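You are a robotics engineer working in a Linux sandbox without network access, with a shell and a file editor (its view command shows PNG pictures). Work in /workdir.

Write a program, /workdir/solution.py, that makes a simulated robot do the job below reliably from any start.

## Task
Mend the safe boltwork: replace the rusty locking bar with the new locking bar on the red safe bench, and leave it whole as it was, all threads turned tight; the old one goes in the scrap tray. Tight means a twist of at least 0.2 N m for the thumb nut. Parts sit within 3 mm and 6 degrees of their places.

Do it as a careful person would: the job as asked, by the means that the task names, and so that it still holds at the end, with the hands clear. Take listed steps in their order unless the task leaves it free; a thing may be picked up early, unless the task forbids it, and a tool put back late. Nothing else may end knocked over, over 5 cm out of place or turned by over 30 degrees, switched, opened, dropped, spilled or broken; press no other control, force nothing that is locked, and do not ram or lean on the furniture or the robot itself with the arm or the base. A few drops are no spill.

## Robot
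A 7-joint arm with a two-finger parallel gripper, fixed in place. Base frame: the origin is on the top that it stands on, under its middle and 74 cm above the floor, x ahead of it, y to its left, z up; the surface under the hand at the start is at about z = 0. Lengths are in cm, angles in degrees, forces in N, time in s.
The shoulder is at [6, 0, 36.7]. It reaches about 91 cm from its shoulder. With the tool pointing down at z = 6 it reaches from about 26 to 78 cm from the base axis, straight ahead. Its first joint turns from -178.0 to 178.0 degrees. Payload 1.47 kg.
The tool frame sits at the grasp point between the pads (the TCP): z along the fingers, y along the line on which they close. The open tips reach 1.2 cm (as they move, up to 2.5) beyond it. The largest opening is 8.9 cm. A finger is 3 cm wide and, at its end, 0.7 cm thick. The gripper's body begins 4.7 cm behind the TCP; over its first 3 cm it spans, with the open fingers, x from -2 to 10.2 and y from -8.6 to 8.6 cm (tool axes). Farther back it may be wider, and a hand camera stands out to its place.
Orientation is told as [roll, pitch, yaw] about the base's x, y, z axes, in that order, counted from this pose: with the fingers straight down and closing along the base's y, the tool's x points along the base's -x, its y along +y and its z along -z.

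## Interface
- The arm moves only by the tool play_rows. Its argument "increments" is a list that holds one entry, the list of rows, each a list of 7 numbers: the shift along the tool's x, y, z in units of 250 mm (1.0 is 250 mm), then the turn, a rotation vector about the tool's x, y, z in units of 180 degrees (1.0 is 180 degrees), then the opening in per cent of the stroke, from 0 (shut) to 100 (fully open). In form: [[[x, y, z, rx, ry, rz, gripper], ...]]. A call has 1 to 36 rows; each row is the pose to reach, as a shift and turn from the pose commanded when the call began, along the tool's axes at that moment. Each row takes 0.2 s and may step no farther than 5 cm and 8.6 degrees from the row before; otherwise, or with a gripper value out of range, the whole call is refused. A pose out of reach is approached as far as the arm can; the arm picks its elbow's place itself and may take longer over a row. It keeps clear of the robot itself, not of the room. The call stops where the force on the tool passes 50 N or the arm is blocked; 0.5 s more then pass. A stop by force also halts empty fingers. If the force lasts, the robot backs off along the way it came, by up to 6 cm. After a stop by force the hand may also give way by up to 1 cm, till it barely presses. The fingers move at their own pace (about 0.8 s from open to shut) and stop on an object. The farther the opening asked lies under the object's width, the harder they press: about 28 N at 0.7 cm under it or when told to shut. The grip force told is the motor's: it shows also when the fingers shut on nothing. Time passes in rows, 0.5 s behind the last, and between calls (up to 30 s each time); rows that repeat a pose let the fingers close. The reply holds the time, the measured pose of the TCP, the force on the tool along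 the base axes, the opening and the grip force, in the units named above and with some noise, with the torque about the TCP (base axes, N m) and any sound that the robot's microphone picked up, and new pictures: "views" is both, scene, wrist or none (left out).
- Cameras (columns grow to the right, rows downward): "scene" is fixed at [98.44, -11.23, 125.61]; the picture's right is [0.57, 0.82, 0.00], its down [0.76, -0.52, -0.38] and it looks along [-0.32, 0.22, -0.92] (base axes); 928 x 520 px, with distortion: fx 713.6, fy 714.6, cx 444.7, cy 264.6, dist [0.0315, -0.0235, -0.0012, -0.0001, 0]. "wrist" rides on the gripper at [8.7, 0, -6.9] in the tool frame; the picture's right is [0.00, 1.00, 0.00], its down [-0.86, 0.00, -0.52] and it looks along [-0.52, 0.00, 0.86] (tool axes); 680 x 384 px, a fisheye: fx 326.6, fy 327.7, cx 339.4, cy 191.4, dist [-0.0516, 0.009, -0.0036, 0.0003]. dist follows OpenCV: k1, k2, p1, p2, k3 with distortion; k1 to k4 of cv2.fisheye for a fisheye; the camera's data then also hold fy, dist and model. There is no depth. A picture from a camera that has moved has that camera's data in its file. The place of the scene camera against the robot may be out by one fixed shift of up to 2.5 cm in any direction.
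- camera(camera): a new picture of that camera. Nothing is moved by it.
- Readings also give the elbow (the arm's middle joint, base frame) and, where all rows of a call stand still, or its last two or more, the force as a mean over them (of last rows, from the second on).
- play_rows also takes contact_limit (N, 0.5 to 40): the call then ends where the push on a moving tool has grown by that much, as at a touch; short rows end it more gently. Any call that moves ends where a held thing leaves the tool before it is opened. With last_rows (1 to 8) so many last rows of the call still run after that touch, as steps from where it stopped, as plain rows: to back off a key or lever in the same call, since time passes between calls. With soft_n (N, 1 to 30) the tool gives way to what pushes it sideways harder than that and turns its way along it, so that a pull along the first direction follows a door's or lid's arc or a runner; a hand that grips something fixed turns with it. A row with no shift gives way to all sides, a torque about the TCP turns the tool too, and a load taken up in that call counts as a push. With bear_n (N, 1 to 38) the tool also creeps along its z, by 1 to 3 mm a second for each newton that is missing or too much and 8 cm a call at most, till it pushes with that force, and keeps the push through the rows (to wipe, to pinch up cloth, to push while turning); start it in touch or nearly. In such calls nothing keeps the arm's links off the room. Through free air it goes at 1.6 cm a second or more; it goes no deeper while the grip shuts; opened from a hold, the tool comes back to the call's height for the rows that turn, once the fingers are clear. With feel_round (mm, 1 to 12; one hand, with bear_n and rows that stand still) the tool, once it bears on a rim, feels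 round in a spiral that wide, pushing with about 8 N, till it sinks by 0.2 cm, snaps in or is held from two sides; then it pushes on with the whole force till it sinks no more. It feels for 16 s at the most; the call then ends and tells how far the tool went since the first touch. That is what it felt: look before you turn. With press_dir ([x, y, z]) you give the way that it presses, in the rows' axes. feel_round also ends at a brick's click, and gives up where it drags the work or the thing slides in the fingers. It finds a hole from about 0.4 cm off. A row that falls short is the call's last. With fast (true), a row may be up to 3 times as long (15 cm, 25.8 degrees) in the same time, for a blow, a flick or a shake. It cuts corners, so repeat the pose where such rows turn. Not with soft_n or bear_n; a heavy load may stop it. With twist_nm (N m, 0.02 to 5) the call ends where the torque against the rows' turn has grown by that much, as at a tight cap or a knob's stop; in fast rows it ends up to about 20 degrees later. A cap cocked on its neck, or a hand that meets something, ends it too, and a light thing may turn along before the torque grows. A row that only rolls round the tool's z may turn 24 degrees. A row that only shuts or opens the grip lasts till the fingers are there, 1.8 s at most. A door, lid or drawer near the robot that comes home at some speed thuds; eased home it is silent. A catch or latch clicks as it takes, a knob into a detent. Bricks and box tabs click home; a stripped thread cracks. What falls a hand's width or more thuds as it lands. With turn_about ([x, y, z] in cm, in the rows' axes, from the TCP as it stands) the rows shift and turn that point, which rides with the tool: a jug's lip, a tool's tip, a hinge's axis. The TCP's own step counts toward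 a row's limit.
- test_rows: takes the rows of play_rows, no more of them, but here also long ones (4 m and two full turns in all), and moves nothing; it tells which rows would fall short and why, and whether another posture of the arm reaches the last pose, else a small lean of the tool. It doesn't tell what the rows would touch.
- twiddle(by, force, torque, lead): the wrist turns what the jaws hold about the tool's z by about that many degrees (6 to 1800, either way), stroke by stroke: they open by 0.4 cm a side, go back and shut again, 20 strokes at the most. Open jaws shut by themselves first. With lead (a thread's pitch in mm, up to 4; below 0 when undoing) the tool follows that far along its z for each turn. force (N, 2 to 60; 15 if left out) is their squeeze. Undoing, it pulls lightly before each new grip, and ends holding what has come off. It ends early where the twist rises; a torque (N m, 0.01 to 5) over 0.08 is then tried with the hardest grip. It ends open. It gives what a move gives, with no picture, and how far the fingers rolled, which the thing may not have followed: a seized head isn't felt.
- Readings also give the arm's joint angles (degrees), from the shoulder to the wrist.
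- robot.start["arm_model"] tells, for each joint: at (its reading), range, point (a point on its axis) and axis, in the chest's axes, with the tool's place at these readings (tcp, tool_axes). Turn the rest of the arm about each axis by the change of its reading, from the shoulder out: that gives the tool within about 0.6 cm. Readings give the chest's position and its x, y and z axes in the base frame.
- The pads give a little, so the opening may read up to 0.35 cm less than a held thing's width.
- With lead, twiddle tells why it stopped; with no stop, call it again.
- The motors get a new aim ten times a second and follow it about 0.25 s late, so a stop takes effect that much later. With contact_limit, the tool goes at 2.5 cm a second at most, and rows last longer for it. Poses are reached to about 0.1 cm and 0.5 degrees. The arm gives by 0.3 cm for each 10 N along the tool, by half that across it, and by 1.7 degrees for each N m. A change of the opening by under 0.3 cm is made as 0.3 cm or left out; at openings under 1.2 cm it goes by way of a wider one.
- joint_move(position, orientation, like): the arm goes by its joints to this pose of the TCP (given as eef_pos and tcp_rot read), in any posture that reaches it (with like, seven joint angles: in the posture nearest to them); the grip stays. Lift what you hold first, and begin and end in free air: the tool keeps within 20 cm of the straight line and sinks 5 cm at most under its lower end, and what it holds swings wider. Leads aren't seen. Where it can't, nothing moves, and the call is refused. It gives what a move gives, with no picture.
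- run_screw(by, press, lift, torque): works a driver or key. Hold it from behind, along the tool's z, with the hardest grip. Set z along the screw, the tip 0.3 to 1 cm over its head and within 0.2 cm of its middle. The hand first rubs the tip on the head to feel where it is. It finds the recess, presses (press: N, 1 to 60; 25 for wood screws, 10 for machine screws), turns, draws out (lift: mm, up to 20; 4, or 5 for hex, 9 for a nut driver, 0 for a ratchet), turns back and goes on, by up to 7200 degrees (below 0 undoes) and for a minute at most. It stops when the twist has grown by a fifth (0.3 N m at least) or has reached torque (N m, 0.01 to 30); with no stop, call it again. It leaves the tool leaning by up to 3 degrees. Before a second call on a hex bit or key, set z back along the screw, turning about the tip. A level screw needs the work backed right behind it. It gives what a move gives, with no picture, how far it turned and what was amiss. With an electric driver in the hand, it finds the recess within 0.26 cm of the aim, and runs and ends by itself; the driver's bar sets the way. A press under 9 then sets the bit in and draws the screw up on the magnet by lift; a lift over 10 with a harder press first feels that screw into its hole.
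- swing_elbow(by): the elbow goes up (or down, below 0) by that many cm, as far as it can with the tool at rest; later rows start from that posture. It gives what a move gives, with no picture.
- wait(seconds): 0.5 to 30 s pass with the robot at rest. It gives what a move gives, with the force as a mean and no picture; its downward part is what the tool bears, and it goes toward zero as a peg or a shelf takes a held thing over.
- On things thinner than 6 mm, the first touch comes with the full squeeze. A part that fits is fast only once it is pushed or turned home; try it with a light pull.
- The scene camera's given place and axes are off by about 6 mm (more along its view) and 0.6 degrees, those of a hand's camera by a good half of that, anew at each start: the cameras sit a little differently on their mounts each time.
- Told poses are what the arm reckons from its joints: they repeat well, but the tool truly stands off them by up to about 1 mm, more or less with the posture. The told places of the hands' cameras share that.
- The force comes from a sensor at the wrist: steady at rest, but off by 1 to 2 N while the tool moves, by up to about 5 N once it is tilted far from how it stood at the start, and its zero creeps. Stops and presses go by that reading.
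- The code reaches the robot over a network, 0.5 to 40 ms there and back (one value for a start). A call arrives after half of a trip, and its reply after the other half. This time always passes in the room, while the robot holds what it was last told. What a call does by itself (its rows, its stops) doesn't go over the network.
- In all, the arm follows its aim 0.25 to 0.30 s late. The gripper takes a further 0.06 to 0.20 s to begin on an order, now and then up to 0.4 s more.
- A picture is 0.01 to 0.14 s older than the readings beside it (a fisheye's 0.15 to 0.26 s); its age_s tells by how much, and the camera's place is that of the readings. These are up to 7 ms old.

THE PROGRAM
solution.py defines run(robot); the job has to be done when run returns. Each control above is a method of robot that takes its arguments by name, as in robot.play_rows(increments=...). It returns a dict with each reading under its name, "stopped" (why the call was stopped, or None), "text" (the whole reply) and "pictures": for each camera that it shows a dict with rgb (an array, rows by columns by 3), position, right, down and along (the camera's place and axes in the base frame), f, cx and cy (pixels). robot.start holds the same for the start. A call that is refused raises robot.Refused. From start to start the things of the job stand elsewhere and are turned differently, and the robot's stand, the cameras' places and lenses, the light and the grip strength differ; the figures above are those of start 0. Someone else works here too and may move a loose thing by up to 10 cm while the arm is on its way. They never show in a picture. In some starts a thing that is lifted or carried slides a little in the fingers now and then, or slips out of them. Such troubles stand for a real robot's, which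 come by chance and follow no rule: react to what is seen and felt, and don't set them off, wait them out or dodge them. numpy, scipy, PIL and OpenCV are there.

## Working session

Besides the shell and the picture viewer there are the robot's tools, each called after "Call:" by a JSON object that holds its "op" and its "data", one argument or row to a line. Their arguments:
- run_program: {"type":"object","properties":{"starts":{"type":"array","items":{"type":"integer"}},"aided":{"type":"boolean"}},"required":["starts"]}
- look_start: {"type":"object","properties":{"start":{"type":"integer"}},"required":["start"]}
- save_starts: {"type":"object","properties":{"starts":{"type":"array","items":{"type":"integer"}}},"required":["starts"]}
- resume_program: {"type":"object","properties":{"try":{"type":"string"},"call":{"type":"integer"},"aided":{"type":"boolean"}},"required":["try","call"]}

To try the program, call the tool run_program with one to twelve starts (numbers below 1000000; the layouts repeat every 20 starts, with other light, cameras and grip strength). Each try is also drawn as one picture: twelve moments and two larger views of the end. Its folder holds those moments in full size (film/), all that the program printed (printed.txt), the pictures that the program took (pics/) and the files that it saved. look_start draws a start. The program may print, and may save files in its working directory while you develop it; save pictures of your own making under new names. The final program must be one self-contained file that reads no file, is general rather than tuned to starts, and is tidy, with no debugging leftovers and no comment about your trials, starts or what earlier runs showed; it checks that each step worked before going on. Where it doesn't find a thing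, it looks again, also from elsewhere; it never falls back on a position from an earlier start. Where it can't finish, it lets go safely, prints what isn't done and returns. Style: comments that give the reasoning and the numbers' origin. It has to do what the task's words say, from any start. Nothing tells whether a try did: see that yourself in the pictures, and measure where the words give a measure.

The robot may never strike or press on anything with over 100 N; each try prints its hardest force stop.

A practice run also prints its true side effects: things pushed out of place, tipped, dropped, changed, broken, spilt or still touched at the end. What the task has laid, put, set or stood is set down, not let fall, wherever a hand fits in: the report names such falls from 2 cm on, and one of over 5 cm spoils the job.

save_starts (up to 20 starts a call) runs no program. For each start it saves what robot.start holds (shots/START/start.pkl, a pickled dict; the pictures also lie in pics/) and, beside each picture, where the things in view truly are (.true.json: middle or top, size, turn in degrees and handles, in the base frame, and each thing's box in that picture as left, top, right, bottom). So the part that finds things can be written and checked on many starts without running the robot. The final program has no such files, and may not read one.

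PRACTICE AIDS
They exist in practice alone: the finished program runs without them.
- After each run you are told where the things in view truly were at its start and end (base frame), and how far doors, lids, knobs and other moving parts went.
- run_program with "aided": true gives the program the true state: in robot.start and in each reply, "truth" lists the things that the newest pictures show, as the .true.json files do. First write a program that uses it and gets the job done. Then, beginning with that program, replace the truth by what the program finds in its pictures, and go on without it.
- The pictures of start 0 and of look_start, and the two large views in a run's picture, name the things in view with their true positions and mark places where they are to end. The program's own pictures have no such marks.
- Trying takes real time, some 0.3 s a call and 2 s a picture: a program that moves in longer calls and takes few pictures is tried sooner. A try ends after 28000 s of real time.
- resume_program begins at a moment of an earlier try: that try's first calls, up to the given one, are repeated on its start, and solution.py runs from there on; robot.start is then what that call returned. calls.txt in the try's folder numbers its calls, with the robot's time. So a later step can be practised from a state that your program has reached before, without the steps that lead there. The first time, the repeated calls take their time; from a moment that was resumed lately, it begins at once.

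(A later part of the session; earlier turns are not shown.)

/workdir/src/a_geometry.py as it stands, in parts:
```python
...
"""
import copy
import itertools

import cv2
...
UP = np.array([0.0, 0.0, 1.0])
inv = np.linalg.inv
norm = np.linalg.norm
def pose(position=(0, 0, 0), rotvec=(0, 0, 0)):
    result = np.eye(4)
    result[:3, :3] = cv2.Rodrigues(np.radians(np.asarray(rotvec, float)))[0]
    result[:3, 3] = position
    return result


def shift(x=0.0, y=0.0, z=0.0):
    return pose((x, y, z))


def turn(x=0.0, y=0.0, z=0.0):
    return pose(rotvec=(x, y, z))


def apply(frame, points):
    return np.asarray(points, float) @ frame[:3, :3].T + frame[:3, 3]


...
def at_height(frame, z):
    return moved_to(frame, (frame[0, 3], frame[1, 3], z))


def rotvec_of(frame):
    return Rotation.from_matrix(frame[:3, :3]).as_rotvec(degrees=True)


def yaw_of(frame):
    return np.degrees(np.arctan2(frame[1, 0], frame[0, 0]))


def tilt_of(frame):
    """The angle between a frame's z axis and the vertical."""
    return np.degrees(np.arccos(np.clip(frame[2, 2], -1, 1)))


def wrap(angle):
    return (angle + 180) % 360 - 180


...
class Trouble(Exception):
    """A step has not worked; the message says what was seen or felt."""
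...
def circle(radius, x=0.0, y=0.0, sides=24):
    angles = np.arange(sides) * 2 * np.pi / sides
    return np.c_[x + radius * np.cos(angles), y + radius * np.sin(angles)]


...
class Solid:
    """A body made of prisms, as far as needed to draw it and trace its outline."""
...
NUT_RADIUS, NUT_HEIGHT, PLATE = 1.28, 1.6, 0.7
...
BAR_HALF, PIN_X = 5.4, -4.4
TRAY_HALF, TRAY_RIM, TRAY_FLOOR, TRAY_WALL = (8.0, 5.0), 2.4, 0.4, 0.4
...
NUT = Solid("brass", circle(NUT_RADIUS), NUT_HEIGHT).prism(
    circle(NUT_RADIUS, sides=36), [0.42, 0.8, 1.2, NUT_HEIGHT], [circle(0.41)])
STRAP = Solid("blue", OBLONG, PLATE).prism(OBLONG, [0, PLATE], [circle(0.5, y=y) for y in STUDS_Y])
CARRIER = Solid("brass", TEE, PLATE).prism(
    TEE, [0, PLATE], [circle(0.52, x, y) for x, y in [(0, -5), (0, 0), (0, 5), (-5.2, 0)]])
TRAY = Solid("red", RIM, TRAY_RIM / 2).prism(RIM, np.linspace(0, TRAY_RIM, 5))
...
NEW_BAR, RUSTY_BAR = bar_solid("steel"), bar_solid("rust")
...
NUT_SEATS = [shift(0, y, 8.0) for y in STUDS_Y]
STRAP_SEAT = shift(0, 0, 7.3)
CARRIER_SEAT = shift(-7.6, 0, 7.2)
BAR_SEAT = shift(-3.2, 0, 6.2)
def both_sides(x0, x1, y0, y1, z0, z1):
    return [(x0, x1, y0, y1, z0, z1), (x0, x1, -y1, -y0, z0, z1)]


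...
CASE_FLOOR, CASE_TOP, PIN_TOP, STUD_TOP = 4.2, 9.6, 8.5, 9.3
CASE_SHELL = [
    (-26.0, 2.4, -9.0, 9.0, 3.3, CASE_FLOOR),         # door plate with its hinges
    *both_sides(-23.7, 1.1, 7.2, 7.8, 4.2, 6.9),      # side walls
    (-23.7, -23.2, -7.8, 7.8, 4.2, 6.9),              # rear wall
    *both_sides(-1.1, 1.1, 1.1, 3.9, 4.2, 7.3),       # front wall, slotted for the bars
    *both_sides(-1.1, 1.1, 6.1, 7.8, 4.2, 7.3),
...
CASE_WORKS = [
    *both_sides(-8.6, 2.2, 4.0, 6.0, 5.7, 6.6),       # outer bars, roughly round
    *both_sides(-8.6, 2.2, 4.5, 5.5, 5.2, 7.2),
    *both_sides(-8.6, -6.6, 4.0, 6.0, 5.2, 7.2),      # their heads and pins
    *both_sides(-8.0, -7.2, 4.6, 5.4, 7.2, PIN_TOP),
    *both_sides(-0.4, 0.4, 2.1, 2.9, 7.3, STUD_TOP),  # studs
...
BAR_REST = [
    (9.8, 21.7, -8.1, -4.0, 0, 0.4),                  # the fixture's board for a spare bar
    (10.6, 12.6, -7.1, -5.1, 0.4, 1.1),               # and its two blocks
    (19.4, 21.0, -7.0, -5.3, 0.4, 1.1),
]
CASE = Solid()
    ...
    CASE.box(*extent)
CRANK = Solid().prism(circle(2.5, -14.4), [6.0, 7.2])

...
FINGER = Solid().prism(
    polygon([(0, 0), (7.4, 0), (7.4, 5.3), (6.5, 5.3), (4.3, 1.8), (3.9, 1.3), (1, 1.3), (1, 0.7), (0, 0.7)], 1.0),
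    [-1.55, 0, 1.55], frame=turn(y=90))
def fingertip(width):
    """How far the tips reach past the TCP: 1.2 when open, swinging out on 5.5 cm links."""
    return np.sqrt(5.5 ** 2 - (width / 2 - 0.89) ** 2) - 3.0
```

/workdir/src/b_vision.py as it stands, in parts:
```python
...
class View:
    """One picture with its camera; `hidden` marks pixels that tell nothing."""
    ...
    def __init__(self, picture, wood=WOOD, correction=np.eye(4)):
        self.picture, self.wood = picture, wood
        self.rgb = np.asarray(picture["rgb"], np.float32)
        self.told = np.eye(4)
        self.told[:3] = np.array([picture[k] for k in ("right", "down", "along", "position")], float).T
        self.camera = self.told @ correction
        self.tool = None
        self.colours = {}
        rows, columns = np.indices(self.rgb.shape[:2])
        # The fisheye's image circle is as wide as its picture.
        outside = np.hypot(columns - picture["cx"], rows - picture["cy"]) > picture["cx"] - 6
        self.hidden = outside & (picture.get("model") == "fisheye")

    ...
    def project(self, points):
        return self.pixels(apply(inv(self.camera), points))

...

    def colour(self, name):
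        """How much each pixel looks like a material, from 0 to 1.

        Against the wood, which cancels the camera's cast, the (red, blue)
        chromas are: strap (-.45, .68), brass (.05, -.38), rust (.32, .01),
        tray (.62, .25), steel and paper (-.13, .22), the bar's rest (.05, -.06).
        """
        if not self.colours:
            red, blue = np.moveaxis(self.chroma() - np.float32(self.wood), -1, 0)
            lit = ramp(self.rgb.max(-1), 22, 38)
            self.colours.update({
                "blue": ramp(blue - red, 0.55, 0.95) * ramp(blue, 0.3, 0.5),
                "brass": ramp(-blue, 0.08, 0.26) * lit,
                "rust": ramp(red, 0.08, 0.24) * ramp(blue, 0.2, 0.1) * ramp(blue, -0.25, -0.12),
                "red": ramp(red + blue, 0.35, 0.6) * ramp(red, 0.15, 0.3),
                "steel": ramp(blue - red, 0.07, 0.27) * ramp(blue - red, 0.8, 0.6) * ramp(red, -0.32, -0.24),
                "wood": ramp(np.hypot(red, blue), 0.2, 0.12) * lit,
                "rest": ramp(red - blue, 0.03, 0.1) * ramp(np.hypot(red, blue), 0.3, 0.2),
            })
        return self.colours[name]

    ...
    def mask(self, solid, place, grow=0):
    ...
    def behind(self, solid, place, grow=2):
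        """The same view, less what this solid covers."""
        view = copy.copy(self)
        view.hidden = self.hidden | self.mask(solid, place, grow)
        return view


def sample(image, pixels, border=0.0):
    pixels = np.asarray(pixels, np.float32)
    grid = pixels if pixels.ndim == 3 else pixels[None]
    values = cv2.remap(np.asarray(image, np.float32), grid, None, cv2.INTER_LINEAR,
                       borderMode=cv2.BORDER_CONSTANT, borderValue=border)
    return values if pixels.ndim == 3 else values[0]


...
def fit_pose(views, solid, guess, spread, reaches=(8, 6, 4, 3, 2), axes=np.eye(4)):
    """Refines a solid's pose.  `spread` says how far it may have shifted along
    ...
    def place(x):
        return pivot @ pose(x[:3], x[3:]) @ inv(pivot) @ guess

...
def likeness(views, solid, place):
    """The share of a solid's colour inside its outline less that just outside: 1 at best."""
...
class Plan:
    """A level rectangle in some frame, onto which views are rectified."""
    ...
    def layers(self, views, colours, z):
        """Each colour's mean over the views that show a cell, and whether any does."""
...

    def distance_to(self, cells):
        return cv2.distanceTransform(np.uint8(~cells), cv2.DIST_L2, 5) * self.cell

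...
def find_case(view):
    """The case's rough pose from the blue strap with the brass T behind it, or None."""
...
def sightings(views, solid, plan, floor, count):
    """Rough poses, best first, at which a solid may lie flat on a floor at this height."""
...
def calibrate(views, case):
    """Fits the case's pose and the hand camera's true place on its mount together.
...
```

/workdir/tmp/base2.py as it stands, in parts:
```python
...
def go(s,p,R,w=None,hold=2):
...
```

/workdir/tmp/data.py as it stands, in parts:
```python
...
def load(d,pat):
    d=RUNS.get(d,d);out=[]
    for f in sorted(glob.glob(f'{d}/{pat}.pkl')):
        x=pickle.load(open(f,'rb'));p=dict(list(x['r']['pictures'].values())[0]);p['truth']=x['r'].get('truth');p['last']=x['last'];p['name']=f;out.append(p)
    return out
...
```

```bash
cd /workdir && cat > src/c_hand.py <<'E'


# ----------------------------------------------------------------- moving

STROKE = 8.9
SHOULDER = np.array([6.0, 0.0, 36.7])
DOWN = turn(x=180)              # fingers down, the camera on the +x side
TRAVEL_HEIGHT = CASE_TOP + 2.0  # for the lowest point of hand and load
TOUCH = 4.0                     # twice the force sensor's error while the tool moves


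def bearing(position):
    return np.degrees(np.arctan2(position[1] - SHOULDER[1], position[0] - SHOULDER[0]))


def tool_pose(position, swing, lean=(0, 0, 0)):
    """The tool with its camera swung round from the side away from the robot, then leant."""
    return pose(position, lean) @ turn(z=bearing(position) + swing) @ DOWN


def swing_and_lean(tool):
    axis = np.cross(-UP, tool[:3, 2])
    lean = axis / (norm(axis) + 1e-9) * np.degrees(np.arctan2(norm(axis), -tool[2, 2]))
    return wrap(yaw_of(pose(rotvec=-lean) @ tool) - bearing(tool[:3, 3])), lean


def reachable(tool):
    """By the arm's model the sixth joint lies 24.7 behind the TCP and 7.6 off the
    tool's axis, at most 64.9 from the shoulder; the seventh turns 175 either way."""
    wrist = apply(tool, (0, 0, -24.7)) - SHOULDER
    along = wrist @ tool[:3, 2]
    stretch = np.hypot(along, norm(wrist - along * tool[:3, 2]) - 7.6)
    return 26 < stretch < 64.0 and abs(swing_and_lean(tool)[0]) < 150


def leant_to_reach(point, swing, offset):
    """The tool with the point at this offset in its axes, leant outward only as far as reach demands."""
    outward = apply(turn(z=bearing(point)), (0, -1, 0))
    for angle in range(0, 62, 2):
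        tool = tool_pose(point, swing, angle * outward) @ inv(shift(*offset))
        if reachable(tool):
            return tool
    raise Trouble("a place is out of the arm's reach")


def cloud(boxes, step):
    """Points that fill boxes, no farther apart than a step."""
    def ticks(low, high):
        return np.linspace(low, high, int(np.ceil((high - low) / step)) + 1)

    return np.array([point for box in boxes
                     for point in itertools.product(ticks(*box[:2]), ticks(*box[2:4]), ticks(*box[4:]))])


@functools.lru_cache(maxsize=None)
def hand_points(width):
    """The hand's bulk in the tool's axes, as traced in side views by the scene camera."""
    half, tip = width / 2, fingertip(width)
    fingers = (both_sides(-1.5, 1.5, half, half + 0.7, tip - 1, tip)
               + both_sides(-1.5, 1.5, half + 1.25, half + 1.25, tip - 4, tip - 1))
    knuckle = [np.interp(width, (0, 2, 3.4, STROKE), values)
               for values in ((5.2, 6.2, 6.9, 8.8), (-3.6, -4.2, -4.7, -6.9))]
    links = [(x, side * y, z) for y, z in np.linspace((half + 1.7, tip - 4.6), knuckle, 10)
             for x in (-0.9, 0, 0.9) for side in (-1, 1)]
    body = [(-2.6, 2.6, -5.2, 5.2, -4.7, -4.7), (-5.6, -3.0, -1.7, 1.7, -12, -8.2),
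            (3.0, 11.2, -1.3, 1.3, -10, -6.6), *both_sides(0, 0, knuckle[0], knuckle[0], -9, knuckle[1])]
    wrist = [(x, y, z) for x, y in circle(4.5, sides=12) for z in (-8, -11, -15, -20, -25)]
    return np.vstack([cloud(fingers, 0.5), links, cloud(body, 1.4), wrist])


class Hand:
    """The arm's controls in terms of poses.

    Rows count from the commanded pose but are worked out from the measured
    one, so each move also makes up for what the last one fell short by.
    """

    def __init__(self, robot):
        self.robot = robot
        self.reading = robot.start
        self.opening = min(self.width, STROKE)
        self.load = None
        self.wood, self.correction = View.WOOD, np.eye(4)

    @property
    def width(self):
        return self.reading["width"]

    @property
    def tool(self):
        told = Rotation.from_euler("xyz", self.reading["tcp_rot"], degrees=True)
        return pose(self.reading["eef_pos"], told.as_rotvec(degrees=True)) @ turn(y=180)

    def bulk(self):
        """Points of the hand and of what it holds, in the tool's axes."""
        points = hand_points(round(self.width, 1))
        return np.vstack([points, apply(self.load.held, self.load.points)]) if self.load else points

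    def call(self, control, **arguments):
        """Runs one of the robot's controls and returns why it stopped, if it did."""
        try:
            self.reading = getattr(self.robot, control)(**arguments)
        except self.robot.Refused as refusal:
            raise Trouble(f"{control} was refused: {refusal}") from None
        part = self.load
        if part:
            part.place = self.tool @ part.held
            if self.width < 0.3:  # less than any part's thickness
                self.load = None
                raise Trouble(f"the {part.name} has left the fingers")
        return self.reading["stopped"] or ""

    def play(self, path, **options):
        """Follows a list of poses; two rows at rest let the arm, 0.3 s late, catch up."""
        for first in range(0, len(path), 20):  # 20 steps of 8 degrees stay under a half turn
            back = inv(self.tool)
            steps = [back @ tool for tool in path[first:first + 20]]
            rows = [np.r_[step[:3, 3] / 25, rotvec_of(step) / 180, 100 * self.opening / STROKE].tolist()
                    for step in steps + steps[-1:] * 2]
            stopped = self.call("play_rows", increments=[rows], **options)
            if stopped:
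                return stopped
        return ""

    def move(self, target, step=2.0, **options):
        """Goes in a straight line."""
        start = self.tool
        change = inv(start) @ target
        count = int(max(norm(change[:3, 3]) / step, norm(rotvec_of(change)) / 6)) + 1
        return self.play([start @ pose(change[:3, 3] * share, rotvec_of(change) * share)
                          for share in np.arange(1, count + 1) / count], **options)

    def reach(self, target, limit=TOUCH):
        """Goes in a straight line on which nothing should be met."""
        self.move(target, step=0.5, contact_limit=limit)
        if norm((self.tool - target)[:3, 3]) > 0.4:
            raise Trouble("the hand was stopped short of its aim")

    def touch_down(self, depth):
        """Sinks at 1 cm a second, which adds at most 8 N while a stop takes effect; tells if it touched."""
        return bool(self.move(shift(z=-depth) @ self.tool, step=0.2, contact_limit=TOUCH))

    def jaws(self, opening):
        self.opening = min(opening, STROKE)
        if abs(self.opening - self.width) > 0.15:
            self.play([self.tool])

    def release(self, opening):
        self.load = None
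        self.jaws(opening)

    def look(self):
        view = View(self.robot.camera(camera="wrist")["pictures"]["wrist"], self.wood, self.correction)
        for side in (0, 180):
            view = view.behind(FINGER, self.tool @ turn(z=side) @ shift(0, self.width / 2, fingertip(self.width)))
        return view

    def unfold(self, target):
        """Goes by the joints into the plain elbow-up posture, which all later moves keep."""
        told = Rotation.from_matrix((target @ turn(y=180))[:3, :3]).as_euler("xyz", degrees=True)
        posture = [float(bearing(target[:3, 3])), 10, 0, 100, 0, 80, float(-swing_and_lean(target)[0])]
        if self.call("joint_move", position=target[:3, 3].tolist(), orientation=told.tolist(), like=posture):
            raise Trouble("the arm was stopped on its way to the case")

    def cross(self, target, raised):
        """Goes to above the target, with each pose on the way lifted clear by `raised`.

        The swing is changed evenly, so the last joint never runs into its stop.
        """
        start, target = self.tool, raised(target)
        (swing, lean), (end_swing, end_lean) = swing_and_lean(start), swing_and_lean(target)
        last_joint = self.reading["joint angles"][6]
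        swing = wrap(swing + last_joint) - last_joint
        turning = abs(end_swing - swing + wrap(bearing(target[:3, 3]) - bearing(start[:3, 3])))
        count = int(max(norm((target - start)[:3, 3]) / 3, (turning + norm(end_lean - lean)) / 7)) + 1
        states = np.linspace(np.r_[start[:3, 3], swing, lean], np.r_[target[:3, 3], end_swing, end_lean], count + 1)
        stopped = self.play([raised(tool_pose(state[:3], state[3], state[4:])) for state in states[1:]])
        if stopped or norm((self.tool - target)[:3, 3]) > 1.5:
            raise Trouble("the arm didn't get to where it was sent")
E
cat > src/d_planning.py <<'E'


# --------------------------------------------------------------- planning

APPROACH = 3.5  # from so far back along the tool the fingertips clear anything loose on the bench


class Part:
    """A loose thing: its shape, how it may be gripped, and where it was last seen."""

    def __init__(self, name, solid, boxes, width=0.0, grips=(), seat=None):
        self.name, self.solid, self.boxes = name, solid, boxes
        self.points = cloud(boxes, 0.7)
        self.width = width
        self.grips = sorted(grips, key=lambda grip: grip[0])
        self.seat = seat
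        self.place = seat
        self.held = None  # its pose in the tool's axes


def pinches(spots, yaws, width, depths, rolls=(0,)):
    """Tool poses in a part's frame, as (cost, pose); the plainest grip costs nothing.

    spots are (cost, point between the pads); the pads' lowest corner reaches a depth below that point.
    """
    pitches = (0, 10, -10, 20, -20, 30, -30, 38, -38, 46, -46)
    for (cost, spot), yaw, depth, pitch, roll in itertools.product(spots, yaws, depths, pitches, rolls):
        sine, cosine = np.sin(np.radians(abs(pitch))), np.cos(np.radians(pitch))
        # A pitched pad bears with its low corner, so that corner is brought toward the spot.
        bearing_length = min(3.0, depth / (sine + 1e-9))
        aside = 1.5 - bearing_length / 2
        beyond = (depth - (1.5 - aside) * sine) / cosine
        yield (cost + abs(pitch) / 20 + abs(roll) / 10 + 2 * (depths[0] - depth),
               shift(*spot) @ turn(z=yaw) @ turn(x=roll) @ turn(y=pitch) @ DOWN
               @ shift(-np.sign(pitch) * aside, 0, beyond - fingertip(width)))


def cheapest(options, extra_cost):
    """The (total, choice) with the least cost of its own plus extra cost; options come cheapest first."""
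    best = (np.inf, None)
    for cost, choice in options:
        if cost >= best[0]:
            break
        best = min(best, (cost + extra_cost(choice), choice), key=lambda pair: pair[0])
    return best


class Bench:
    """What stands where, and which ways that leaves for the hand."""

    def __init__(self, case):
        self.case = case
        self.plan = Plan(case, (-45, 42), (-48, 45), 0.3)
        self.clutter = np.zeros(self.plan.grid.shape[:2], np.float32)

        # Each part is best held over its centre of mass.  The plates' grips leave
        # the fingertips 1 mm over the bench; the carrier is held by its stem.
        nut = [(-1.3, 1.3, -0.6, 0.6, 0, NUT_HEIGHT), (-0.6, 0.6, -1.3, 1.3, 0, NUT_HEIGHT)]
        nut_grips = list(pinches([(0, (0, 0, NUT_HEIGHT))], range(0, 360, 20), 2.6, (1.3, 0.8)))
        self.nuts = [Part("thumb nut", NUT, nut, 2.6, nut_grips, case @ seat) for seat in NUT_SEATS]
        spots = [(abs(y) / 2, (0, y, PLATE)) for y in (0, 2, -2, 4, -4, 6, -6)]
        self.strap = Part("guide strap", STRAP, [(-1.1, 1.1, -7.2, 7.2, 0, PLATE)], 2.2,
                          pinches(spots, (90, 270), 2.2, (0.6, 0.45)), case @ STRAP_SEAT)
        by_stem = pinches([(0, (-3, 0, PLATE)), (1, (-4.7, 0, PLATE))], (0, 180), 2.0, (0.6, 0.45))
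        by_arm = pinches([(2, (0, y, PLATE)) for y in (3, -3, 4.7, -4.7)], (90, 270), 2.2, (0.6, 0.45))
        self.carrier = Part("bolt carrier", CARRIER, [(-1.1, 1.1, -6.2, 6.2, 0, PLATE), (-6.2, -1.1, -1, 1, 0, PLATE)],
                            2.1, [*by_stem, *by_arm], case @ CARRIER_SEAT)
        bar = [(-BAR_HALF, BAR_HALF, -1, 1, -1, 1), (PIN_X - 0.35, PIN_X + 0.35, -0.35, 0.35, 1, 2.3)]
        spots = [(abs(x + 0.3) / 2, (x, 0, 0)) for x in (-0.3, 0.5, -1.1, 1.7, -2.2, 3, -4, 4.4)]
        bar_grips = list(pinches(spots, (0, 180), 2.0, (0.8, 0.5), (0, 7, -7, 14, -14)))
        self.rusty_bar = Part("rusty locking bar", RUSTY_BAR, bar, 2.0, bar_grips, case @ BAR_SEAT)
        self.new_bar = Part("new locking bar", NEW_BAR, bar, 2.0, bar_grips, case @ BAR_SEAT)
        self.new_bar.place = None
        x, y = TRAY_HALF
        self.tray = Part("scrap tray", TRAY, [
            (-x, x, -y, y, 0, TRAY_FLOOR), *both_sides(-x, x, y - TRAY_WALL, y, 0, TRAY_RIM),
            (x - TRAY_WALL, x, -y, y, 0, TRAY_RIM), (-x, TRAY_WALL - x, -y, y, 0, TRAY_RIM)])
        self.parts = [*self.nuts, self.strap, self.carrier, self.rusty_bar, self.new_bar, self.tray]

    def others(self, *parts):
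        return [other for other in self.parts if other not in parts and other.place is not None]

    def on_case(self, place):
        """Nothing that lies on the bench or in the tray has its origin as high as the case's floor."""
        return place[2, 3] > CASE_FLOOR - 0.5

    def seated(self, part):
        """Within two thirds of the 3 mm and 6 degrees allowed; a nut may be turned any way."""
        error = inv(part.seat) @ part.place
        angle = tilt_of(error) if part.solid is NUT else norm(rotvec_of(error))
        return norm(error[:3, 3]) < 0.2 and angle < 4

    def on_stud(self, nut):
        offset = (inv(nut.seat) @ nut.place)[:3, 3]
        return norm(offset[:2]) < 0.4 and -0.4 < offset[2] < 1.0

    def in_tray(self, part):
        points = apply(inv(self.tray.place) @ part.place, part.points)
        return bool(np.all(np.abs(points[:, :2]) < TRAY_HALF)) and part.place[2, 3] < TRAY_FLOOR + 1.4

    def chart(self, views, load):
        """Notes how high things may stand where no view shows either wood or a known thing.

        The tallest is the leaflet, which rises by 2 for each 1 behind its
        foot; anything unknown is taken to be as steep, from a height of 2.5 on.
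        """
        points = apply(self.case, np.dstack([self.plan.grid, self.clutter * 0]))
        explained = np.zeros(self.clutter.shape, bool)
        for view in views:
            known = view.mask(CASE, self.case, 6) | (view.colour("wood") > 0.5)
            for part in self.others(load):
                known |= view.mask(part.solid, part.place, 8)
            explained |= sample(known & ~view.hidden, view.project(points)) > 0.5
        unknown = cv2.morphologyEx(np.uint8(~explained), cv2.MORPH_OPEN, np.ones((4, 4))) > 0  # stains
        # Wood-coloured drawings on the leaflet aren't joined to the bench.
        _, areas = cv2.connectedComponents(np.uint8(~unknown))
        unknown = areas != np.argmax(np.bincount(areas[~unknown]))
        heights = np.minimum(2.5 + 2 * self.plan.distance_to(~unknown), 28) * unknown
        self.clutter = cv2.dilate(np.float32(heights), np.ones((3, 3)))

    def clutter_under(self, points):
        return self.plan.read(self.clutter, points)

    def gap(self, points, part):
        """The least distance from points to anything but the bench's top and the given part, up to 1."""
        clutter = self.clutter_under(points)
        gap = np.min(points[:, 2] - clutter, initial=1.0, where=clutter > 0)
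        points = points[points[:, 2] < TRAVEL_HEIGHT]
        groups = [(self.case, CASE_SHELL + CASE_WORKS + BAR_REST)]
        for frame, boxes in groups + [(other.place, other.boxes) for other in self.others(part)]:
            low, high = np.array(boxes)[:, 0::2], np.array(boxes)[:, 1::2]
            local = apply(inv(frame), points)
            local = local[np.all((local > low.min(0) - 1) & (local < high.max(0) + 1), 1), None]
            gap = np.min(norm(np.maximum(np.maximum(low - local, local - high), 0), axis=-1), initial=gap)
        return gap

    def awkwardness(self, tool, part):
        """The cost of bringing the hand down to a pose at a part, and the opening to do it with."""
        back = tool @ shift(z=-APPROACH)
        if not (reachable(tool) and reachable(back)):
            return np.inf, None
        way = [tool, tool @ shift(z=-1.2), tool @ shift(z=-2.4), back, shift(z=2) @ back, shift(z=4.5) @ back]

        def tightness(opening):
            points, gap = hand_points(opening), 1.0
            if apply(tool, points)[:, 2].min() < 0.04:
                return np.inf
            for frame in way:
                gap = min(gap, self.gap(apply(frame, points), part))
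                if gap < 0.08:
                    return np.inf
            return 5 * max(0.0, 0.5 - gap)

        cost, opening = cheapest([(0, round(part.width + 1.4, 1)), (0.7, round(part.width + 0.7, 1))], tightness)
        return cost + abs(swing_and_lean(tool)[0]) / 300, opening

    def best_goal(self, part, held, goals):
        """The (cost, pose) to set a held part down at.  The hand may stay 2 mm high, as the part is let down by touch."""
        return cheapest(goals, lambda goal: self.awkwardness(shift(z=0.2) @ goal @ inv(held), part)[0])

    def best_grip(self, part, goals):
        """A grip that suits where the part lies and, unless that is dearer than a second grip, where it is to go."""
        def extra_cost(grip):
            cost = self.awkwardness(part.place @ grip, part)[0]
            return cost + min(3, self.best_goal(part, inv(grip), goals)[0]) if goals and cost < np.inf else cost

        grip = cheapest(part.grips, extra_cost)[1]
        if grip is None:
            raise Trouble(f"the fingers can't get at the {part.name}")
        return grip

    def way_out(self, part, points):
        """Shifts that bring a gripped part out from under the case's edge, or away from its feet."""
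        if self.on_case(part.place):
            return []
        lift = 0.5 * UP
        least = min(0.3, self.gap(points + lift, part)) - 0.03
        for distance, angle in [(0, 0), *itertools.product((1.5, 3, 5, 7.5, 10), range(0, 360, 30))]:
            aside = self.case[:3, :3] @ apply(turn(z=angle), (distance, 0, 0))
            if (all(self.gap(points + aside + z * UP, part) > 0.3 for z in range(1, 9))
                    and all(self.gap(points + lift + aside * share, part) > max(least, 0)
                            for share in (0.2, 0.4, 0.6, 0.8, 1))):
                return [lift, lift + aside] if distance else []
        return []

    def parking(self, part):
        """Free places on the bench as (cost, pose): roomy, near the case and well within reach."""
        taken = self.clutter > 0
        groups = [(self.case, CASE_SHELL + BAR_REST)] + [(other.place, other.boxes) for other in self.others(part)]
        for frame, boxes in groups:
            for box in boxes:
                taken |= self.plan.covered(apply(frame, cloud([box], 99)))
        room = self.plan.distance_to(taken)
        along = 90 if part.solid is STRAP else 0
        goals = []
        for spot in apply(self.case, np.c_[self.plan.grid[::5, ::5][room[::5, ::5] > 4], np.zeros(np.sum(room[::5, ::5] > 4))]):
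            # Lying along the arm, a part can still be gripped with the hand leant outward.
            goal = pose((*spot[:2], -part.points[:, 2].min()), (0, 0, bearing(spot) + along))
            spare = self.plan.read(room, apply(goal, part.points)).min()
            radius = norm((spot - SHOULDER)[:2])
            cost = (0.6 * max(0, 6 - spare) + 0.2 * max(0, radius - 63, 38 - radius)
                    + 0.04 * norm(spot - self.case[:3, 3]))
            if spare > 1.5:
                turns = range(0, 360, 60 if part.solid is NUT else 90)
                goals += [(cost + (part.solid is not NUT and yaw % 180 > 0) * np.inf, goal @ turn(z=yaw)) for yaw in turns]
        return sorted(goals, key=lambda goal: goal[0])[:600]

    def tray_places(self, part):
        """Poses of a bar on the tray's floor as (cost, pose); a round bar may go in rolled."""
        inner = np.array(TRAY_HALF) - TRAY_WALL
        goals = []
        for x, y, yaw in itertools.product((0, 1.2, -1.2), (0, 1.2, -1.2, 2.2, -2.2), (0, 15, -15, 30, -30)):
            spare = np.min(inner - np.abs(apply(pose((x, y, 0), (0, 0, yaw)), part.points)[:, :2]))
            for flip, roll, pitch in itertools.product((0, 180), (0, 10, -10, 20, -20, 30, -30), (0, 8, -8, 16, -16)):
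                # Leant either way, the bar or the lower finger touches the floor with the bar's middle so much higher.
                higher = max(BAR_HALF * np.sin(np.radians(abs(pitch))), 2.2 * np.sin(np.radians(abs(roll))))
                goal = pose((x, y, TRAY_FLOOR + 1 + higher), (0, 0, yaw + flip)) @ turn(y=pitch) @ turn(x=roll)
                if spare > 0.6:
                    goals.append((max(0, 2 - spare) + 2 * higher + (abs(roll) + abs(pitch)) / 50, self.tray.place @ goal))
        return sorted(goals, key=lambda goal: goal[0])
E
python - <<'E'
p='/workdir/src/a_geometry.py';s=open(p).read()
s=s.replace("import copy\n","import copy\nimport functools\n")
open(p,'w').write(s)
p='/workdir/src/b_vision.py';s=open(p).read()
s=s.replace('''    def distance_to(self, cells):''','''    def cells(self, points):
        return (apply(inv(self.frame), points)[..., :2] - self.grid[0, 0]) / self.cell

    def read(self, layer, points):
        return sample(layer, self.cells(points))

    def covered(self, points):
        """The cells under the points' hull."""
        image = np.zeros(self.grid.shape[:2], np.uint8)
        return cv2.fillConvexPoly(image, cv2.convexHull(np.int32(np.round(self.cells(points)))), 1) > 0

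    def distance_to(self, cells):''')
s=s.replace("        self.tool = None\n","")
s=s.replace('''    def colour(self, name):''','''    def bench_chroma(self):
        """The wood's chroma as this camera shows it: the median of what is near the expected one."""
        chroma, wood = self.chroma()[~self.hidden], self.WOOD
        for radius in (0.2, 0.12, 0.08):
            near = chroma[norm(chroma - wood, axis=1) < radius]
            wood = np.median(near, 0) if len(near) else wood
        return wood

    def colour(self, name):''')
open(p,'w').write(s)
E
```

```text
(no output)
```

```bash
cd /workdir && python - <<'E'
p='/workdir/src/d_planning.py';s=open(p).read()
s=s.replace('''    def chart(self, views, load):''','''    def refined(self, part, views, guess):
        """The (likeness, pose) of a part near a guess, leaving out what may cover it."""
        covers = [(other.solid, other.place) for other in self.others(part) if other.place[2, 3] > guess[2, 3] + 0.5]
        for cover in covers + [(CASE, self.case)] * (not self.on_case(guess)):
            views = [view.behind(*cover) for view in views]
        tilting = 0.01 if part is self.tray else 1.0
        spread = (1, 1, 0.4 * tilting, 4 * tilting, 6 * tilting, 6)
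        place = fit_pose(views, part.solid, guess, spread, (12, 8, 6, 4, 3, 2), guess)
        # A tilt that moves no point by over 2 mm is within what the fit can tell.
        level = pose(place[:3, 3], (0, 0, yaw_of(place)))
        if np.abs(apply(place, part.points) - apply(level, part.points)).max() < 0.2:
            resting = -part.points[:, 2].min()
            place = at_height(level, resting) if level[2, 3] < resting + 0.2 else level
        return likeness(views, part.solid, place), place

    def guesses(self, part, views, plan):
        """Where a part may lie, on the bench or dropped onto the case."""
        for solid, place in [(other.solid, other.place) for other in self.others(part)] + [(CRANK, self.case)]:
            if solid.colour == part.solid.colour:
                views = [view.behind(solid, place) for view in views]
        found = sightings([view.behind(CASE, self.case) for view in views], part.solid, plan, 0, 3)
        if part not in (self.tray, self.new_bar):
            found += sightings(views, part.solid, self.case_plan, STRAP_SEAT[2, 3], 2)
        return [place for _, place in found]

    def recognise(self, part, views, plan):
        """Updates a part's place from these views; tells whether they show it."""
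        def best_of(guesses):
            flips = (0, 180) if part in (self.new_bar, self.rusty_bar) else (0,)
            return max((self.refined(part, views, guess @ turn(z=flip)) for guess in guesses for flip in flips),
                       key=lambda fit: fit[0], default=(0, None))

        last = [] if part.place is None else [part.place]
        score, place = best_of(last)
        if score < SURE:
            score, place = best_of(last + self.guesses(part, views, plan))
        if score < LIKELY:
            return False
        if part is self.strap and place[:3, 0] @ part.place[:3, 0] < 0:
            place = place @ turn(z=180)  # its two ends look alike
        part.place = place
        return True

    def chart(self, views, load):''')
s=s.replace('''        self.clutter = np.zeros(''','''        self.case_plan = Plan(case, (-26, 5), (-10, 10), 0.3)
        self.clutter = np.zeros(''')
s=s.replace('''anything loose on the bench
''','''anything loose on the bench
SURE, LIKELY = 0.7, 0.5  # likeness: a right fit scores 0.7 to 0.9, a chance match under 0.5
''')
open(p,'w').write(s)
p='/workdir/src/a_geometry.py';s=open(p).read()
s=s.replace('CRANK = Solid()','CRANK = Solid("brass")')
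open(p,'w').write(s)
p='/workdir/src/c_hand.py';s=open(p).read()
a=s.index('def leant_to_reach');b=s.index('def cloud')
s=s[:a]+'''def viewpoint(point, swing, distance, pitch, aside):
    """The tool pose that shows a point mid-picture, or so far aside; leant outward only as reach demands."""
    outward = apply(turn(z=bearing(point)), (0, -1, 0))
    in_view = shift(8.7 - 0.52 * distance, aside, -6.9 + 0.86 * distance)  # the camera's place and axis
    for angle in range(0, 62, 2):
        tool = tool_pose(point, swing, angle * outward) @ turn(y=pitch) @ inv(in_view)
        if reachable(tool):
            return tool
    raise Trouble("a place is out of the arm's reach")


'''+s[b:]
open(p,'w').write(s)
E
cat > src/e_handling.py <<'E'


# --------------------------------------------------------------- handling

HOVER = 2.8  # over a seat; the strap then clears the studs, the tallest thing to pass, by 8 mm


class Handler:
    """Finds, picks up and sets down parts."""

    def __init__(self, robot):
        self.hand = Hand(robot)
        self.bench = None

    def raised(self, tool):
        points = apply(tool, self.hand.bulk())
        floor = np.maximum(TRAVEL_HEIGHT, self.bench.clutter_under(points) + 2)
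        return shift(z=max(0, np.max(floor - points[:, 2]))) @ tool

    def rise(self):
        target = self.raised(self.hand.tool)
        if target[2, 3] > self.hand.tool[2, 3] + 0.4:
            self.hand.reach(target, limit=20)  # a part may rub on its pins

    def travel(self, target):
        self.rise()
        self.hand.cross(target, self.raised)
        self.hand.reach(target)

    def withdraw(self):
        self.hand.reach(self.hand.tool @ shift(z=-APPROACH), limit=10)

    def look_at(self, point, swing=0, distance=16, pitch=0, aside=0):
        self.rise()
        self.hand.cross(viewpoint(point, swing, distance, pitch, aside), self.raised)
        view, load = self.hand.look(), self.hand.load
        return view.behind(load.solid, load.place, 12) if load else view

    def spot_case(self):
        """The case's rough pose; the arm swings elsewhere while it hides the case or faces away from it."""
        hand = self.hand
        hand.move(at_height(hand.tool, max(42, hand.tool[2, 3])))  # well over the leaflet
        for angle in (None, 0, 55, -55, 110, -110):
            if angle is not None:
                hand.unfold(viewpoint(apply(turn(z=angle), (55, 0, 0)), 0, 50, 25, 0))
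            for camera in ("scene", "wrist"):
                case = find_case(View(hand.robot.camera(camera=camera)["pictures"][camera]))
                if case is not None:
                    return case
        raise Trouble("the boltwork is nowhere to be seen")

    def get_bearings(self):
        """Measures the case's pose, the bench's colour and the hand camera's place."""
        hand = self.hand
        case = self.spot_case()
        hand.unfold(viewpoint(apply(case, (-4, 0, 0)), 0, 50, 25, 0))
        view = hand.look()
        hand.wood = view.wood = view.bench_chroma()
        case = find_case(view)
        if case is None:
            raise Trouble("the hand camera doesn't show the boltwork")
        self.bench = Bench(case)
        views = [self.look_at(apply(case, (-4, 0, 8)), *angles)
                 for angles in [(0, 25, 0), (-80, 16, 0), (-80, 16, 25), (0, 16, 25), (0, 16, 0), (80, 16, 0)]]
        case, hand.correction = calibrate(views, case)
        if likeness(views, CARRIER, case @ CARRIER_SEAT) < LIKELY:
            raise Trouble("the close views of the boltwork don't agree")
        self.bench = Bench(case)
        self.survey()
        return True

    def survey(self):
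        """Looks over the whole bench for all that lies loose."""
        bench = self.bench
        views = [self.look_at(apply(bench.case, (x, y, 0)), 0, 46, 25)
                 for x, y in [(-14, 10), (6, 8), (6, -14), (-14, -18)]]
        for part in bench.parts:
            fitted = part.seat is not None and part.place is not None and bench.seated(part)
            if part is not self.hand.load and not fitted:
                bench.recognise(part, views, bench.plan)
        bench.chart(views, self.hand.load)

    def locate(self, part):
        """Measures a part's place from two sides and returns those views; searches for it if it is gone."""
        for swings in [(-40, 40), (55, -25), (-70, 10), (80, 0)]:
            if part.place is not None:
                expected = at_height(part.place, min(part.place[2, 3], CASE_TOP))[:3, 3]
                aside = 9 if self.hand.load else 0  # past what is in the fingers
                views = [self.look_at(expected, swing, aside=np.sign(swing) * aside) for swing in swings]
                if self.bench.recognise(part, views, Plan(shift(*expected[:2]), (-20, 20), (-20, 20), 0.25)):
                    if norm(part.place[:2, 3] - expected[:2]) < 3:
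                        return views
                    continue
            self.survey()
        raise Trouble(f"the {part.name} is nowhere to be seen")

    def grip(self, part):
        """Shuts the fingers on a part and checks by their opening that it is between them."""
        hand, opening = self.hand, self.hand.opening
        hand.jaws(0)
        if abs(hand.width - part.width) > 0.45:  # the pads give by up to 0.35
            hand.jaws(opening)
            self.withdraw()
            raise Trouble(f"the fingers missed the {part.name}")
        self.hold(part)

    def hold(self, part):
        part.held = inv(self.hand.tool) @ part.place
        self.hand.load, self.hand.opening = part, 0

    def take(self, part, views, goals=()):
        """Picks up a part just located in these views, in a grip that suits the goals if there is one."""
        hand, bench = self.hand, self.bench
        grip = bench.best_grip(part, goals)
        hand.jaws(bench.awkwardness(part.place @ grip, part)[1])
        self.travel(part.place @ grip @ shift(z=-APPROACH))
        # It may have been moved while the arm was on its way.
        view = hand.look()
        score, place = bench.refined(part, [view], part.place)
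        if score < 0.25 or norm((place - part.place)[:3, 3]) > 0.8:
            raise Trouble(f"the {part.name} is no longer where it was")
        hand.reach(part.place @ grip)
        self.grip(part)
        start = hand.tool
        for offset in bench.way_out(part, apply(start, hand.bulk())):
            hand.reach(shift(*offset) @ start, limit=12)
        self.rise()
        self.measure_grip(part)

    def measure_grip(self, part):
        """Sees how a part now sits in the fingers; returns how far it has slid.

        Between flat pads it can only shift along them and turn about the line of closing.
        """
        hand = self.hand
        view, tool, before = hand.look(), hand.tool, part.held
        pads = shift(z=fingertip(part.width) - 0.5)
        # A nut is too small for one picture to tell its distance.
        spread = (0.6, 0.1, 0.03 if part.solid is NUT else 0.3, 1, 8, 1)

        def fitted(slide, pitch):
            guess = tool @ pads @ pose((slide, 0, 0), (0, pitch, 0)) @ inv(pads) @ before
            place = fit_pose([view], part.solid, guess, spread, (24, 16, 12, 8, 6, 4, 3, 2, 2), tool)
            return likeness([view], part.solid, place) - 0.03 * bool(slide or pitch), place

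        score, place = fitted(0, 0)
        if score < SURE:
            score, place = max((fitted(*change) for change in itertools.product((0, 1.2, -1.2), (0, 18, -18))),
                               key=lambda fit: fit[0])
        part.place, part.held = place, inv(tool) @ place
        return norm(apply(part.held, part.points) - apply(before, part.points), axis=1).max()

    def hover(self, part, goals):
        """Brings the held part to just over the best of its goals and returns that goal."""
        for _ in range(4):
            goal = self.bench.best_goal(part, part.held, goals)[1]
            if goal is None:
                raise Trouble(f"the {part.name} can't be set down from this grip")
            self.travel(shift(z=HOVER) @ goal @ inv(part.held))
            if self.measure_grip(part) < 0.7:
                self.hand.reach(shift(z=HOVER) @ goal @ inv(part.held))
                return goal
        raise Trouble(f"the {part.name} keeps sliding in the fingers")

    def lower(self, part, goal):
        """Lets the held part down until it bears; returns how high it then stands over its goal."""
        if not self.hand.touch_down(HOVER + 1.5):
            raise Trouble(f"nothing bears the {part.name} where it should")
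        return part.place[2, 3] - goal[2, 3]

    def let_go(self, part):
        opening = self.bench.awkwardness(shift(z=0.3) @ self.hand.tool, part)[1]
        self.hand.release(opening or part.width + 0.7)
        self.withdraw()

    def park(self, part):
        """Sets the held part down on a free place, after a look that it still is free."""
        bench = self.bench
        goals = bench.parking(part)
        goal = bench.best_goal(part, part.held, goals)[1]
        if goal is None or not bench.is_bare(self.look_at(goal[:3, 3], aside=9), part, goal):
            self.survey()
            goals = bench.parking(part)
        goal = self.hover(part, goals)
        if self.lower(part, goal) > 0.6:
            self.survey()
            raise Trouble(f"the {part.name} came to bear above the bench")
        self.let_go(part)
E
cat > src/f_job.py <<'E'


# ---------------------------------------------------------------- the job

LEAD = 1.25         # mm a turn: the nut rises 7 mm in 5.6 turns
THREAD_START = 0.7  # over its seat a nut rests on the thread, steadied by the stud's plain end
NUT_GRIP = 2.8      # the TCP over a nut's foot, which leaves the fingertips 3 mm over the strap
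TIGHT = 0.35        # safely over the 0.2 N m asked for
SQUEEZE = 30


class Job(Handler):
    """The steps.  Each first looks or feels how things stand and returns True
    only if they are as they should be; otherwise it acts and is called again."""

    def steps(self):
        yield "finding the boltwork", self.get_bearings
        for number in (0, 1):
            yield f"taking thumb nut {number + 1} off", lambda n=number: self.take_off(self.bench.nuts[n])
        yield "taking the guide strap off", lambda: self.take_off(self.bench.strap)
        yield "taking the bolt carrier off", lambda: self.take_off(self.bench.carrier)
        yield "laying the rusty bar in the scrap tray", self.scrap_bar
        yield "fitting the new bar", self.fit_bar
        yield "refitting the bolt carrier", lambda: self.fit_plate(self.bench.carrier)
        yield "refitting the guide strap", lambda: self.fit_plate(self.bench.strap)
        for number in (0, 1):
            yield f"tightening thumb nut {number + 1}", lambda n=number: self.fit_nut(self.bench.nuts[n])
        yield "checking that the rusty bar is still in the tray", self.scrap_bar

    def insist(self, step):
        """Repeats a step until it reports success; a part left in the fingers is put down to be gripped afresh."""
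        reason = "it never came right"
        for _ in range(10):
            try:
                if self.hand.load:
                    self.park(self.hand.load)
                if step():
                    return
            except Trouble as trouble:
                reason = str(trouble)
                print(f"Trying again: {reason}.")
        raise Trouble(reason)

    def take_off(self, part):
        views = self.locate(part)
        if not self.bench.on_case(part.place):
            return True
        if part.solid is NUT and self.bench.on_stud(part):
            self.run_nut(part, "come off", by=-1800, lead=-LEAD)
            part.place = self.hand.tool @ shift(z=NUT_GRIP) @ DOWN
            self.hold(part)
            self.rise()
            self.measure_grip(part)
        else:
            self.take(part, views)
        self.park(part)
        return False

    def run_nut(self, nut, ending, **turning):
        """Twiddles a nut along its stud until the robot gives this reason for stopping."""
        hand = self.hand
        hand.jaws(nut.width + 1.2)

        def on_nut(swing):
            return tool_pose((*nut.seat[:2, 3], max(nut.place[2, 3], nut.seat[2, 3]) + NUT_GRIP), swing)

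        self.travel(on_nut(0))
        for _ in range(6):  # a call makes about 2.5 turns
            stopped = hand.call("twiddle", force=SQUEEZE, **turning)
            hand.opening = hand.width
            if ending in stopped:
                return
            if stopped:
                raise Trouble(f"turning the thumb nut ended early: {stopped}")
            # The strokes let the hand wander by a millimetre, so it is centred again.
            nut.place = fit_pose([hand.look()], NUT, nut.place, (0.02, 0.02, 0.5, 0.1, 0.1, 0.1), (16, 10, 6, 4, 2))
            hand.reach(on_nut(swing_and_lean(hand.tool)[0]))
        raise Trouble("the thumb nut doesn't follow the fingers")

    def scrap_bar(self):
        bench, bar = self.bench, self.bench.rusty_bar
        self.locate(bench.tray)
        views = self.locate(bar)
        if bench.in_tray(bar):
            return True
        self.take(bar, views, bench.tray_places(bar))
        for _ in range(3):
            goal = self.hover(bar, bench.tray_places(bar))
            score, place = bench.refined(bench.tray, [self.hand.look()], bench.tray.place)
            if score > LIKELY and norm((place - bench.tray.place)[:3, 3]) < 1 and self.lower(bar, goal) < 0.6:
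                self.let_go(bar)
                bar.place = pose((*goal[:2, 3], TRAY_FLOOR + 1), (0, 0, yaw_of(goal)))
                return False
            self.locate(bench.tray)
        raise Trouble("the rusty bar didn't get down to the tray's floor")

    def fit_bar(self):
        bar = self.bench.new_bar
        if bar.place is None or not self.bench.seated(bar):
            self.lay_bar_in()
            return False
        if not self.pinch_pin(0, 90):
            self.roll_bar_upright()
            return False
        if abs(self.height_at(-7.6, 0) - self.height_at(-7.6, 5)) > 0.2:
            raise Trouble("the new bar's pin doesn't stand as high as its neighbour")
        return True

    def lay_bar_in(self):
        """Lays the new bar in its slot a little forward, as its head clears the stop by only 1 mm."""
        bar = self.bench.new_bar
        self.take(bar, self.locate(bar), [(0, bar.seat @ shift(x=0.3))])
        for forward in (0.3, 0.7):
            if self.lower(bar, self.hover(bar, [(0, bar.seat @ shift(x=forward))])) < 0.5:
                self.let_go(bar)
                bar.place = bar.seat
                return
        raise Trouble("the new bar didn't go down into its slot")

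    def fingertips_at(self, x, y, z, yaw=0):
        """The upright tool with its fingertips at this point of the case, closing across the bars at yaw 0."""
        poses = [self.bench.case @ pose((x, y, z), (0, 0, yaw + flip)) @ DOWN @ shift(z=-fingertip(1.8))
                 for flip in (0, 180)]
        return min(poses, key=lambda tool: abs(swing_and_lean(tool)[0]))

    def pinch_pin(self, y, yaw):
        """Shuts the fingertips on a bar's pin, which draws it to its place; tells whether it was there."""
        hand = self.hand
        self.rise()
        hand.jaws(3.6)
        self.travel(self.fingertips_at(-7.6, y, PIN_TOP - 0.5, yaw))
        hand.jaws(0)
        found = 0.3 < hand.width < 1.1
        hand.jaws(2.0)
        self.withdraw()
        return found

    def height_at(self, x, y, lowest=7.6):
        """Feels with shut fingers how high something stands in the case."""
        hand = self.hand
        self.rise()
        hand.jaws(0)
        self.travel(self.fingertips_at(x, y, 10))
        hand.touch_down(10 - lowest)
        return apply(inv(self.bench.case) @ hand.tool, (0, 0, fingertip(0)))[2]

    def roll_bar_upright(self):
        """Rolls a bar that lies on its side.  In the slot, unlike on the bench, the
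        hand can lean by 30 degrees either way; a pinch at the pin does the rest."""
        hand, bar = self.hand, self.bench.new_bar
        sides = [side for side in (1, -1) if self.height_at(-7.4, 2.45 * side, 5.9) > 6.3]
        if len(sides) != 1:
            raise Trouble("the new bar's pin can't be felt")
        upright, axis = self.fingertips_at(-3.3, 0, 5.75), bar.seat

        def leant(angle):
            return axis @ turn(x=sides[0] * angle) @ inv(axis) @ upright

        self.rise()
        hand.jaws(2.9)
        self.travel(leant(-30) @ shift(z=-APPROACH))
        hand.reach(leant(-30))
        self.grip(bar)
        lift = shift(z=0.6)  # the head's corners sweep 0.4 below its faces
        hand.reach(lift @ leant(-30), limit=12)
        hand.play([lift @ leant(angle) for angle in range(-26, 31, 4)], contact_limit=12)
        hand.touch_down(1.0)
        hand.release(2.9)
        bar.place = bar.seat
        self.withdraw()
        self.pinch_pin(0, 0)

    def put_on_pins(self, part, goals):
        """Lowers the held part over its pins or studs, feeling round for them if it lands on top."""
        for _ in range(2):
            goal = self.hover(part, goals)
            if self.lower(part, goal) > 0.3:
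                self.hand.play([self.hand.tool] * 8, bear_n=6, feel_round=4)
            if part.place[2, 3] - goal[2, 3] < 0.3:
                self.let_go(part)
                return
        raise Trouble(f"the {part.name} didn't go down onto its seat")

    def fit_plate(self, plate):
        views = self.locate(plate)
        if self.bench.seated(plate):
            return True
        goals = [(0, plate.seat)]
        self.take(plate, views, goals)
        self.put_on_pins(plate, goals)
        return False

    def fit_nut(self, nut):
        views = self.locate(nut)
        if not self.bench.on_stud(nut):
            goals = [(0, nut.seat @ pose((0, 0, THREAD_START), (0, 0, yaw))) for yaw in range(0, 360, 30)]
            self.take(nut, views, goals)
            self.put_on_pins(nut, goals)
            return False
        self.run_nut(nut, "torque asked for", by=1800, lead=LEAD, torque=TIGHT)
        self.withdraw()
        self.locate(nut)
        if not self.bench.seated(nut):
            raise Trouble("the thumb nut is tight before it is down")
        return True

    def stand_clear(self):
        """Lets down whatever is still held where the hand is, and lifts the hand away."""
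        hand = self.hand
        if hand.load:
            hand.touch_down(hand.tool[2, 3])
            hand.release(hand.width + 1)
        hand.move(at_height(hand.tool, max(30, hand.tool[2, 3])))


def run(robot):
    job = Job(robot)
    steps = list(job.steps())
    try:
        while steps:
            job.insist(steps[0][1])
            steps.pop(0)
        print("The boltwork is mended.")
    except Trouble as trouble:
        print(f"Stopped because {trouble}. Not done: {'; '.join(name for name, _ in steps)}.")
    try:
        job.stand_clear()
    except Trouble as trouble:
        print(f"The hand couldn't be lifted clear: {trouble}.")
E
python - <<'E'
p='/workdir/src/d_planning.py';s=open(p).read()
s=s.replace('''    def tray_places(''','''    def is_bare(self, view, part, goal):
        """Whether a view shows nothing but wood, give or take a stain, within 2 cm of a part at this goal."""
        near = self.plan.distance_to(self.plan.covered(apply(goal, part.points))) < 2
        (wood,), seen = self.plan.layers([view.behind(CASE, self.case, 6)], ["wood"], 0)
        return np.sum(near & seen & (wood < 0.5)) * self.plan.cell ** 2 < 1.5

    def tray_places(''')
open(p,'w').write(s)
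E
cat > tmp/dev.py <<'E'


# ---- dev hooks
import pickle as _pk, time as _time, traceback as _tb
np.set_printoptions(precision=2, suppress=True, linewidth=200)
_LOG=[];_REC=[];_S={}
_OFF={'thumb nut':(0,0,-.8),'guide strap':(0,0,-.35),'bolt carrier':(2.55,0,-.35),'locking bar':(0,0,-.65),'rusty locking bar':(0,0,-.65),'scrap tray':(0,0,-1.2)}
_print=print
def _log(*a):
    s=f"[{len(_REC)} {_S.get('t',0):.0f}] "+' '.join(str(round(float(x),2)) if isinstance(x,(float,np.floating)) else str(x) for x in a);_LOG.append(s)
    if _S.get('echo'): _print(s)
def print(*a): _log('##',*a);_print(f'[{len(_REC)}]',*a)
class _Robot:
    def __init__(s,r): s.r=r;s.start=r.start;s.Refused=r.Refused
    def __getattr__(s,n):
        def f(**k):
            try: o=getattr(s.r,n)(**k)
            except s.r.Refused as e:
                _REC.append((n,k,str(e)));raise
            d=dict(o);d['pictures']={c:{a:b for a,b in p.items() if a!='rgb'} for c,p in (o.get('pictures') or {}).items()};_REC.append((n,k,d))
            if 'time_s' in o:_S['t']=o['time_s']
            if o.get('pictures'):_S['truth']=o.get('truth')
            st=o.get('stopped')
            if n=='twiddle': _log('twiddle',o.get('fingers rolled'),o['eef_pos'][2],o['width'],st)
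            elif st and 'changed by as much' not in st: _log('STOP',n,st,o.get('width'),o.get('eef_pos'))
            if 'out of reach' in o['text']: _log('OUT OF REACH')
            return o
        return f
def _cf(b,T):
    e=inv(b.case)@T;return np.r_[e[:3,3],yaw_of(e),tilt_of(e)].round(1)
def _err(part):
    n=part.name.replace('new ','');c=apply(part.place,-np.array(_OFF[n]))
    T=[t for t in _S.get('truth') or [] if t['name']==n and 'centre' in t]
    if not T: return ''
    t=min(T,key=lambda t:norm(t['centre']-c));m=2 if n in('scrap tray',) else 1
    return f"err {(c-t['centre']).round(2)} yaw {wrap(m*(yaw_of(part.place)-t['yaw']))/m:.0f} truetilt {t['tilt']}"
def _wrap(cls,name,after):
    f=getattr(cls,name)
    def g(s,*a,**k):
        t=_time.time();r=f(s,*a,**k);_S['dt']=round(_time.time()-t,1);after(s,r,*a);return r
    setattr(cls,name,g)
_wrap(Bench,'refined',lambda s,r,p,v,g:(_S.setdefault('sc',[]).append(round(r[0],2)),len(v)==1 and _log(' check',p.name,_S.pop('sc'),norm((r[1]-g)[:3,3]))))
_wrap(Bench,'recognise',lambda s,r,p,v,pl:_log(' see' if len(v)<4 else ' survey',p.name,r,_S.pop('sc',None),*((_cf(s,p.place),_err(p)) if r else ()),_S['dt']))
_wrap(Bench,'best_grip',lambda s,r,p,g:_log(' grip',p.name,r[:3,3],rotvec_of(r@DOWN).round(),s.awkwardness(p.place@r,p),_S['dt']))
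_wrap(Bench,'way_out',lambda s,r,*a:r and _log(' way out',r[-1]))
_wrap(Handler,'measure_grip',lambda s,r,p:_log(' held',p.name,'slid',r,p.held[:3,3],'tilt',180-tilt_of(p.held),_err(p),_S['dt']))
_wrap(Handler,'lower',lambda s,r,p,g:_log(' lower',p.name,r,_cf(s.bench,g)))
_wrap(Job,'height_at',lambda s,r,*a:_log(' height',a,r))
_wrap(Job,'pinch_pin',lambda s,r,*a:_log(' pinch',a,r))
_run=run
def run(robot):
    try: _run(_Robot(robot))
    except Exception: _print(_tb.format_exc()[-1500:]);_LOG.append(_tb.format_exc())
    open('log.txt','w').write('\n'.join(_LOG)+'\n')
    _pk.dump(({k:v for k,v in robot.start.items() if k!='pictures'},_REC),open('rec.pkl','wb'))
E
cat > tmp/build.sh <<'E'
#!/bin/bash
cd /workdir
cat src/[a-z]_*.py > solution.py
[ "$1" = final ] || cat tmp/dev.py >> solution.py
python -c "import solution" && wc -l solution.py; rm -rf __pycache__
E
chmod +x tmp/build.sh; tmp/build.sh
```

```text
1481 solution.py
```

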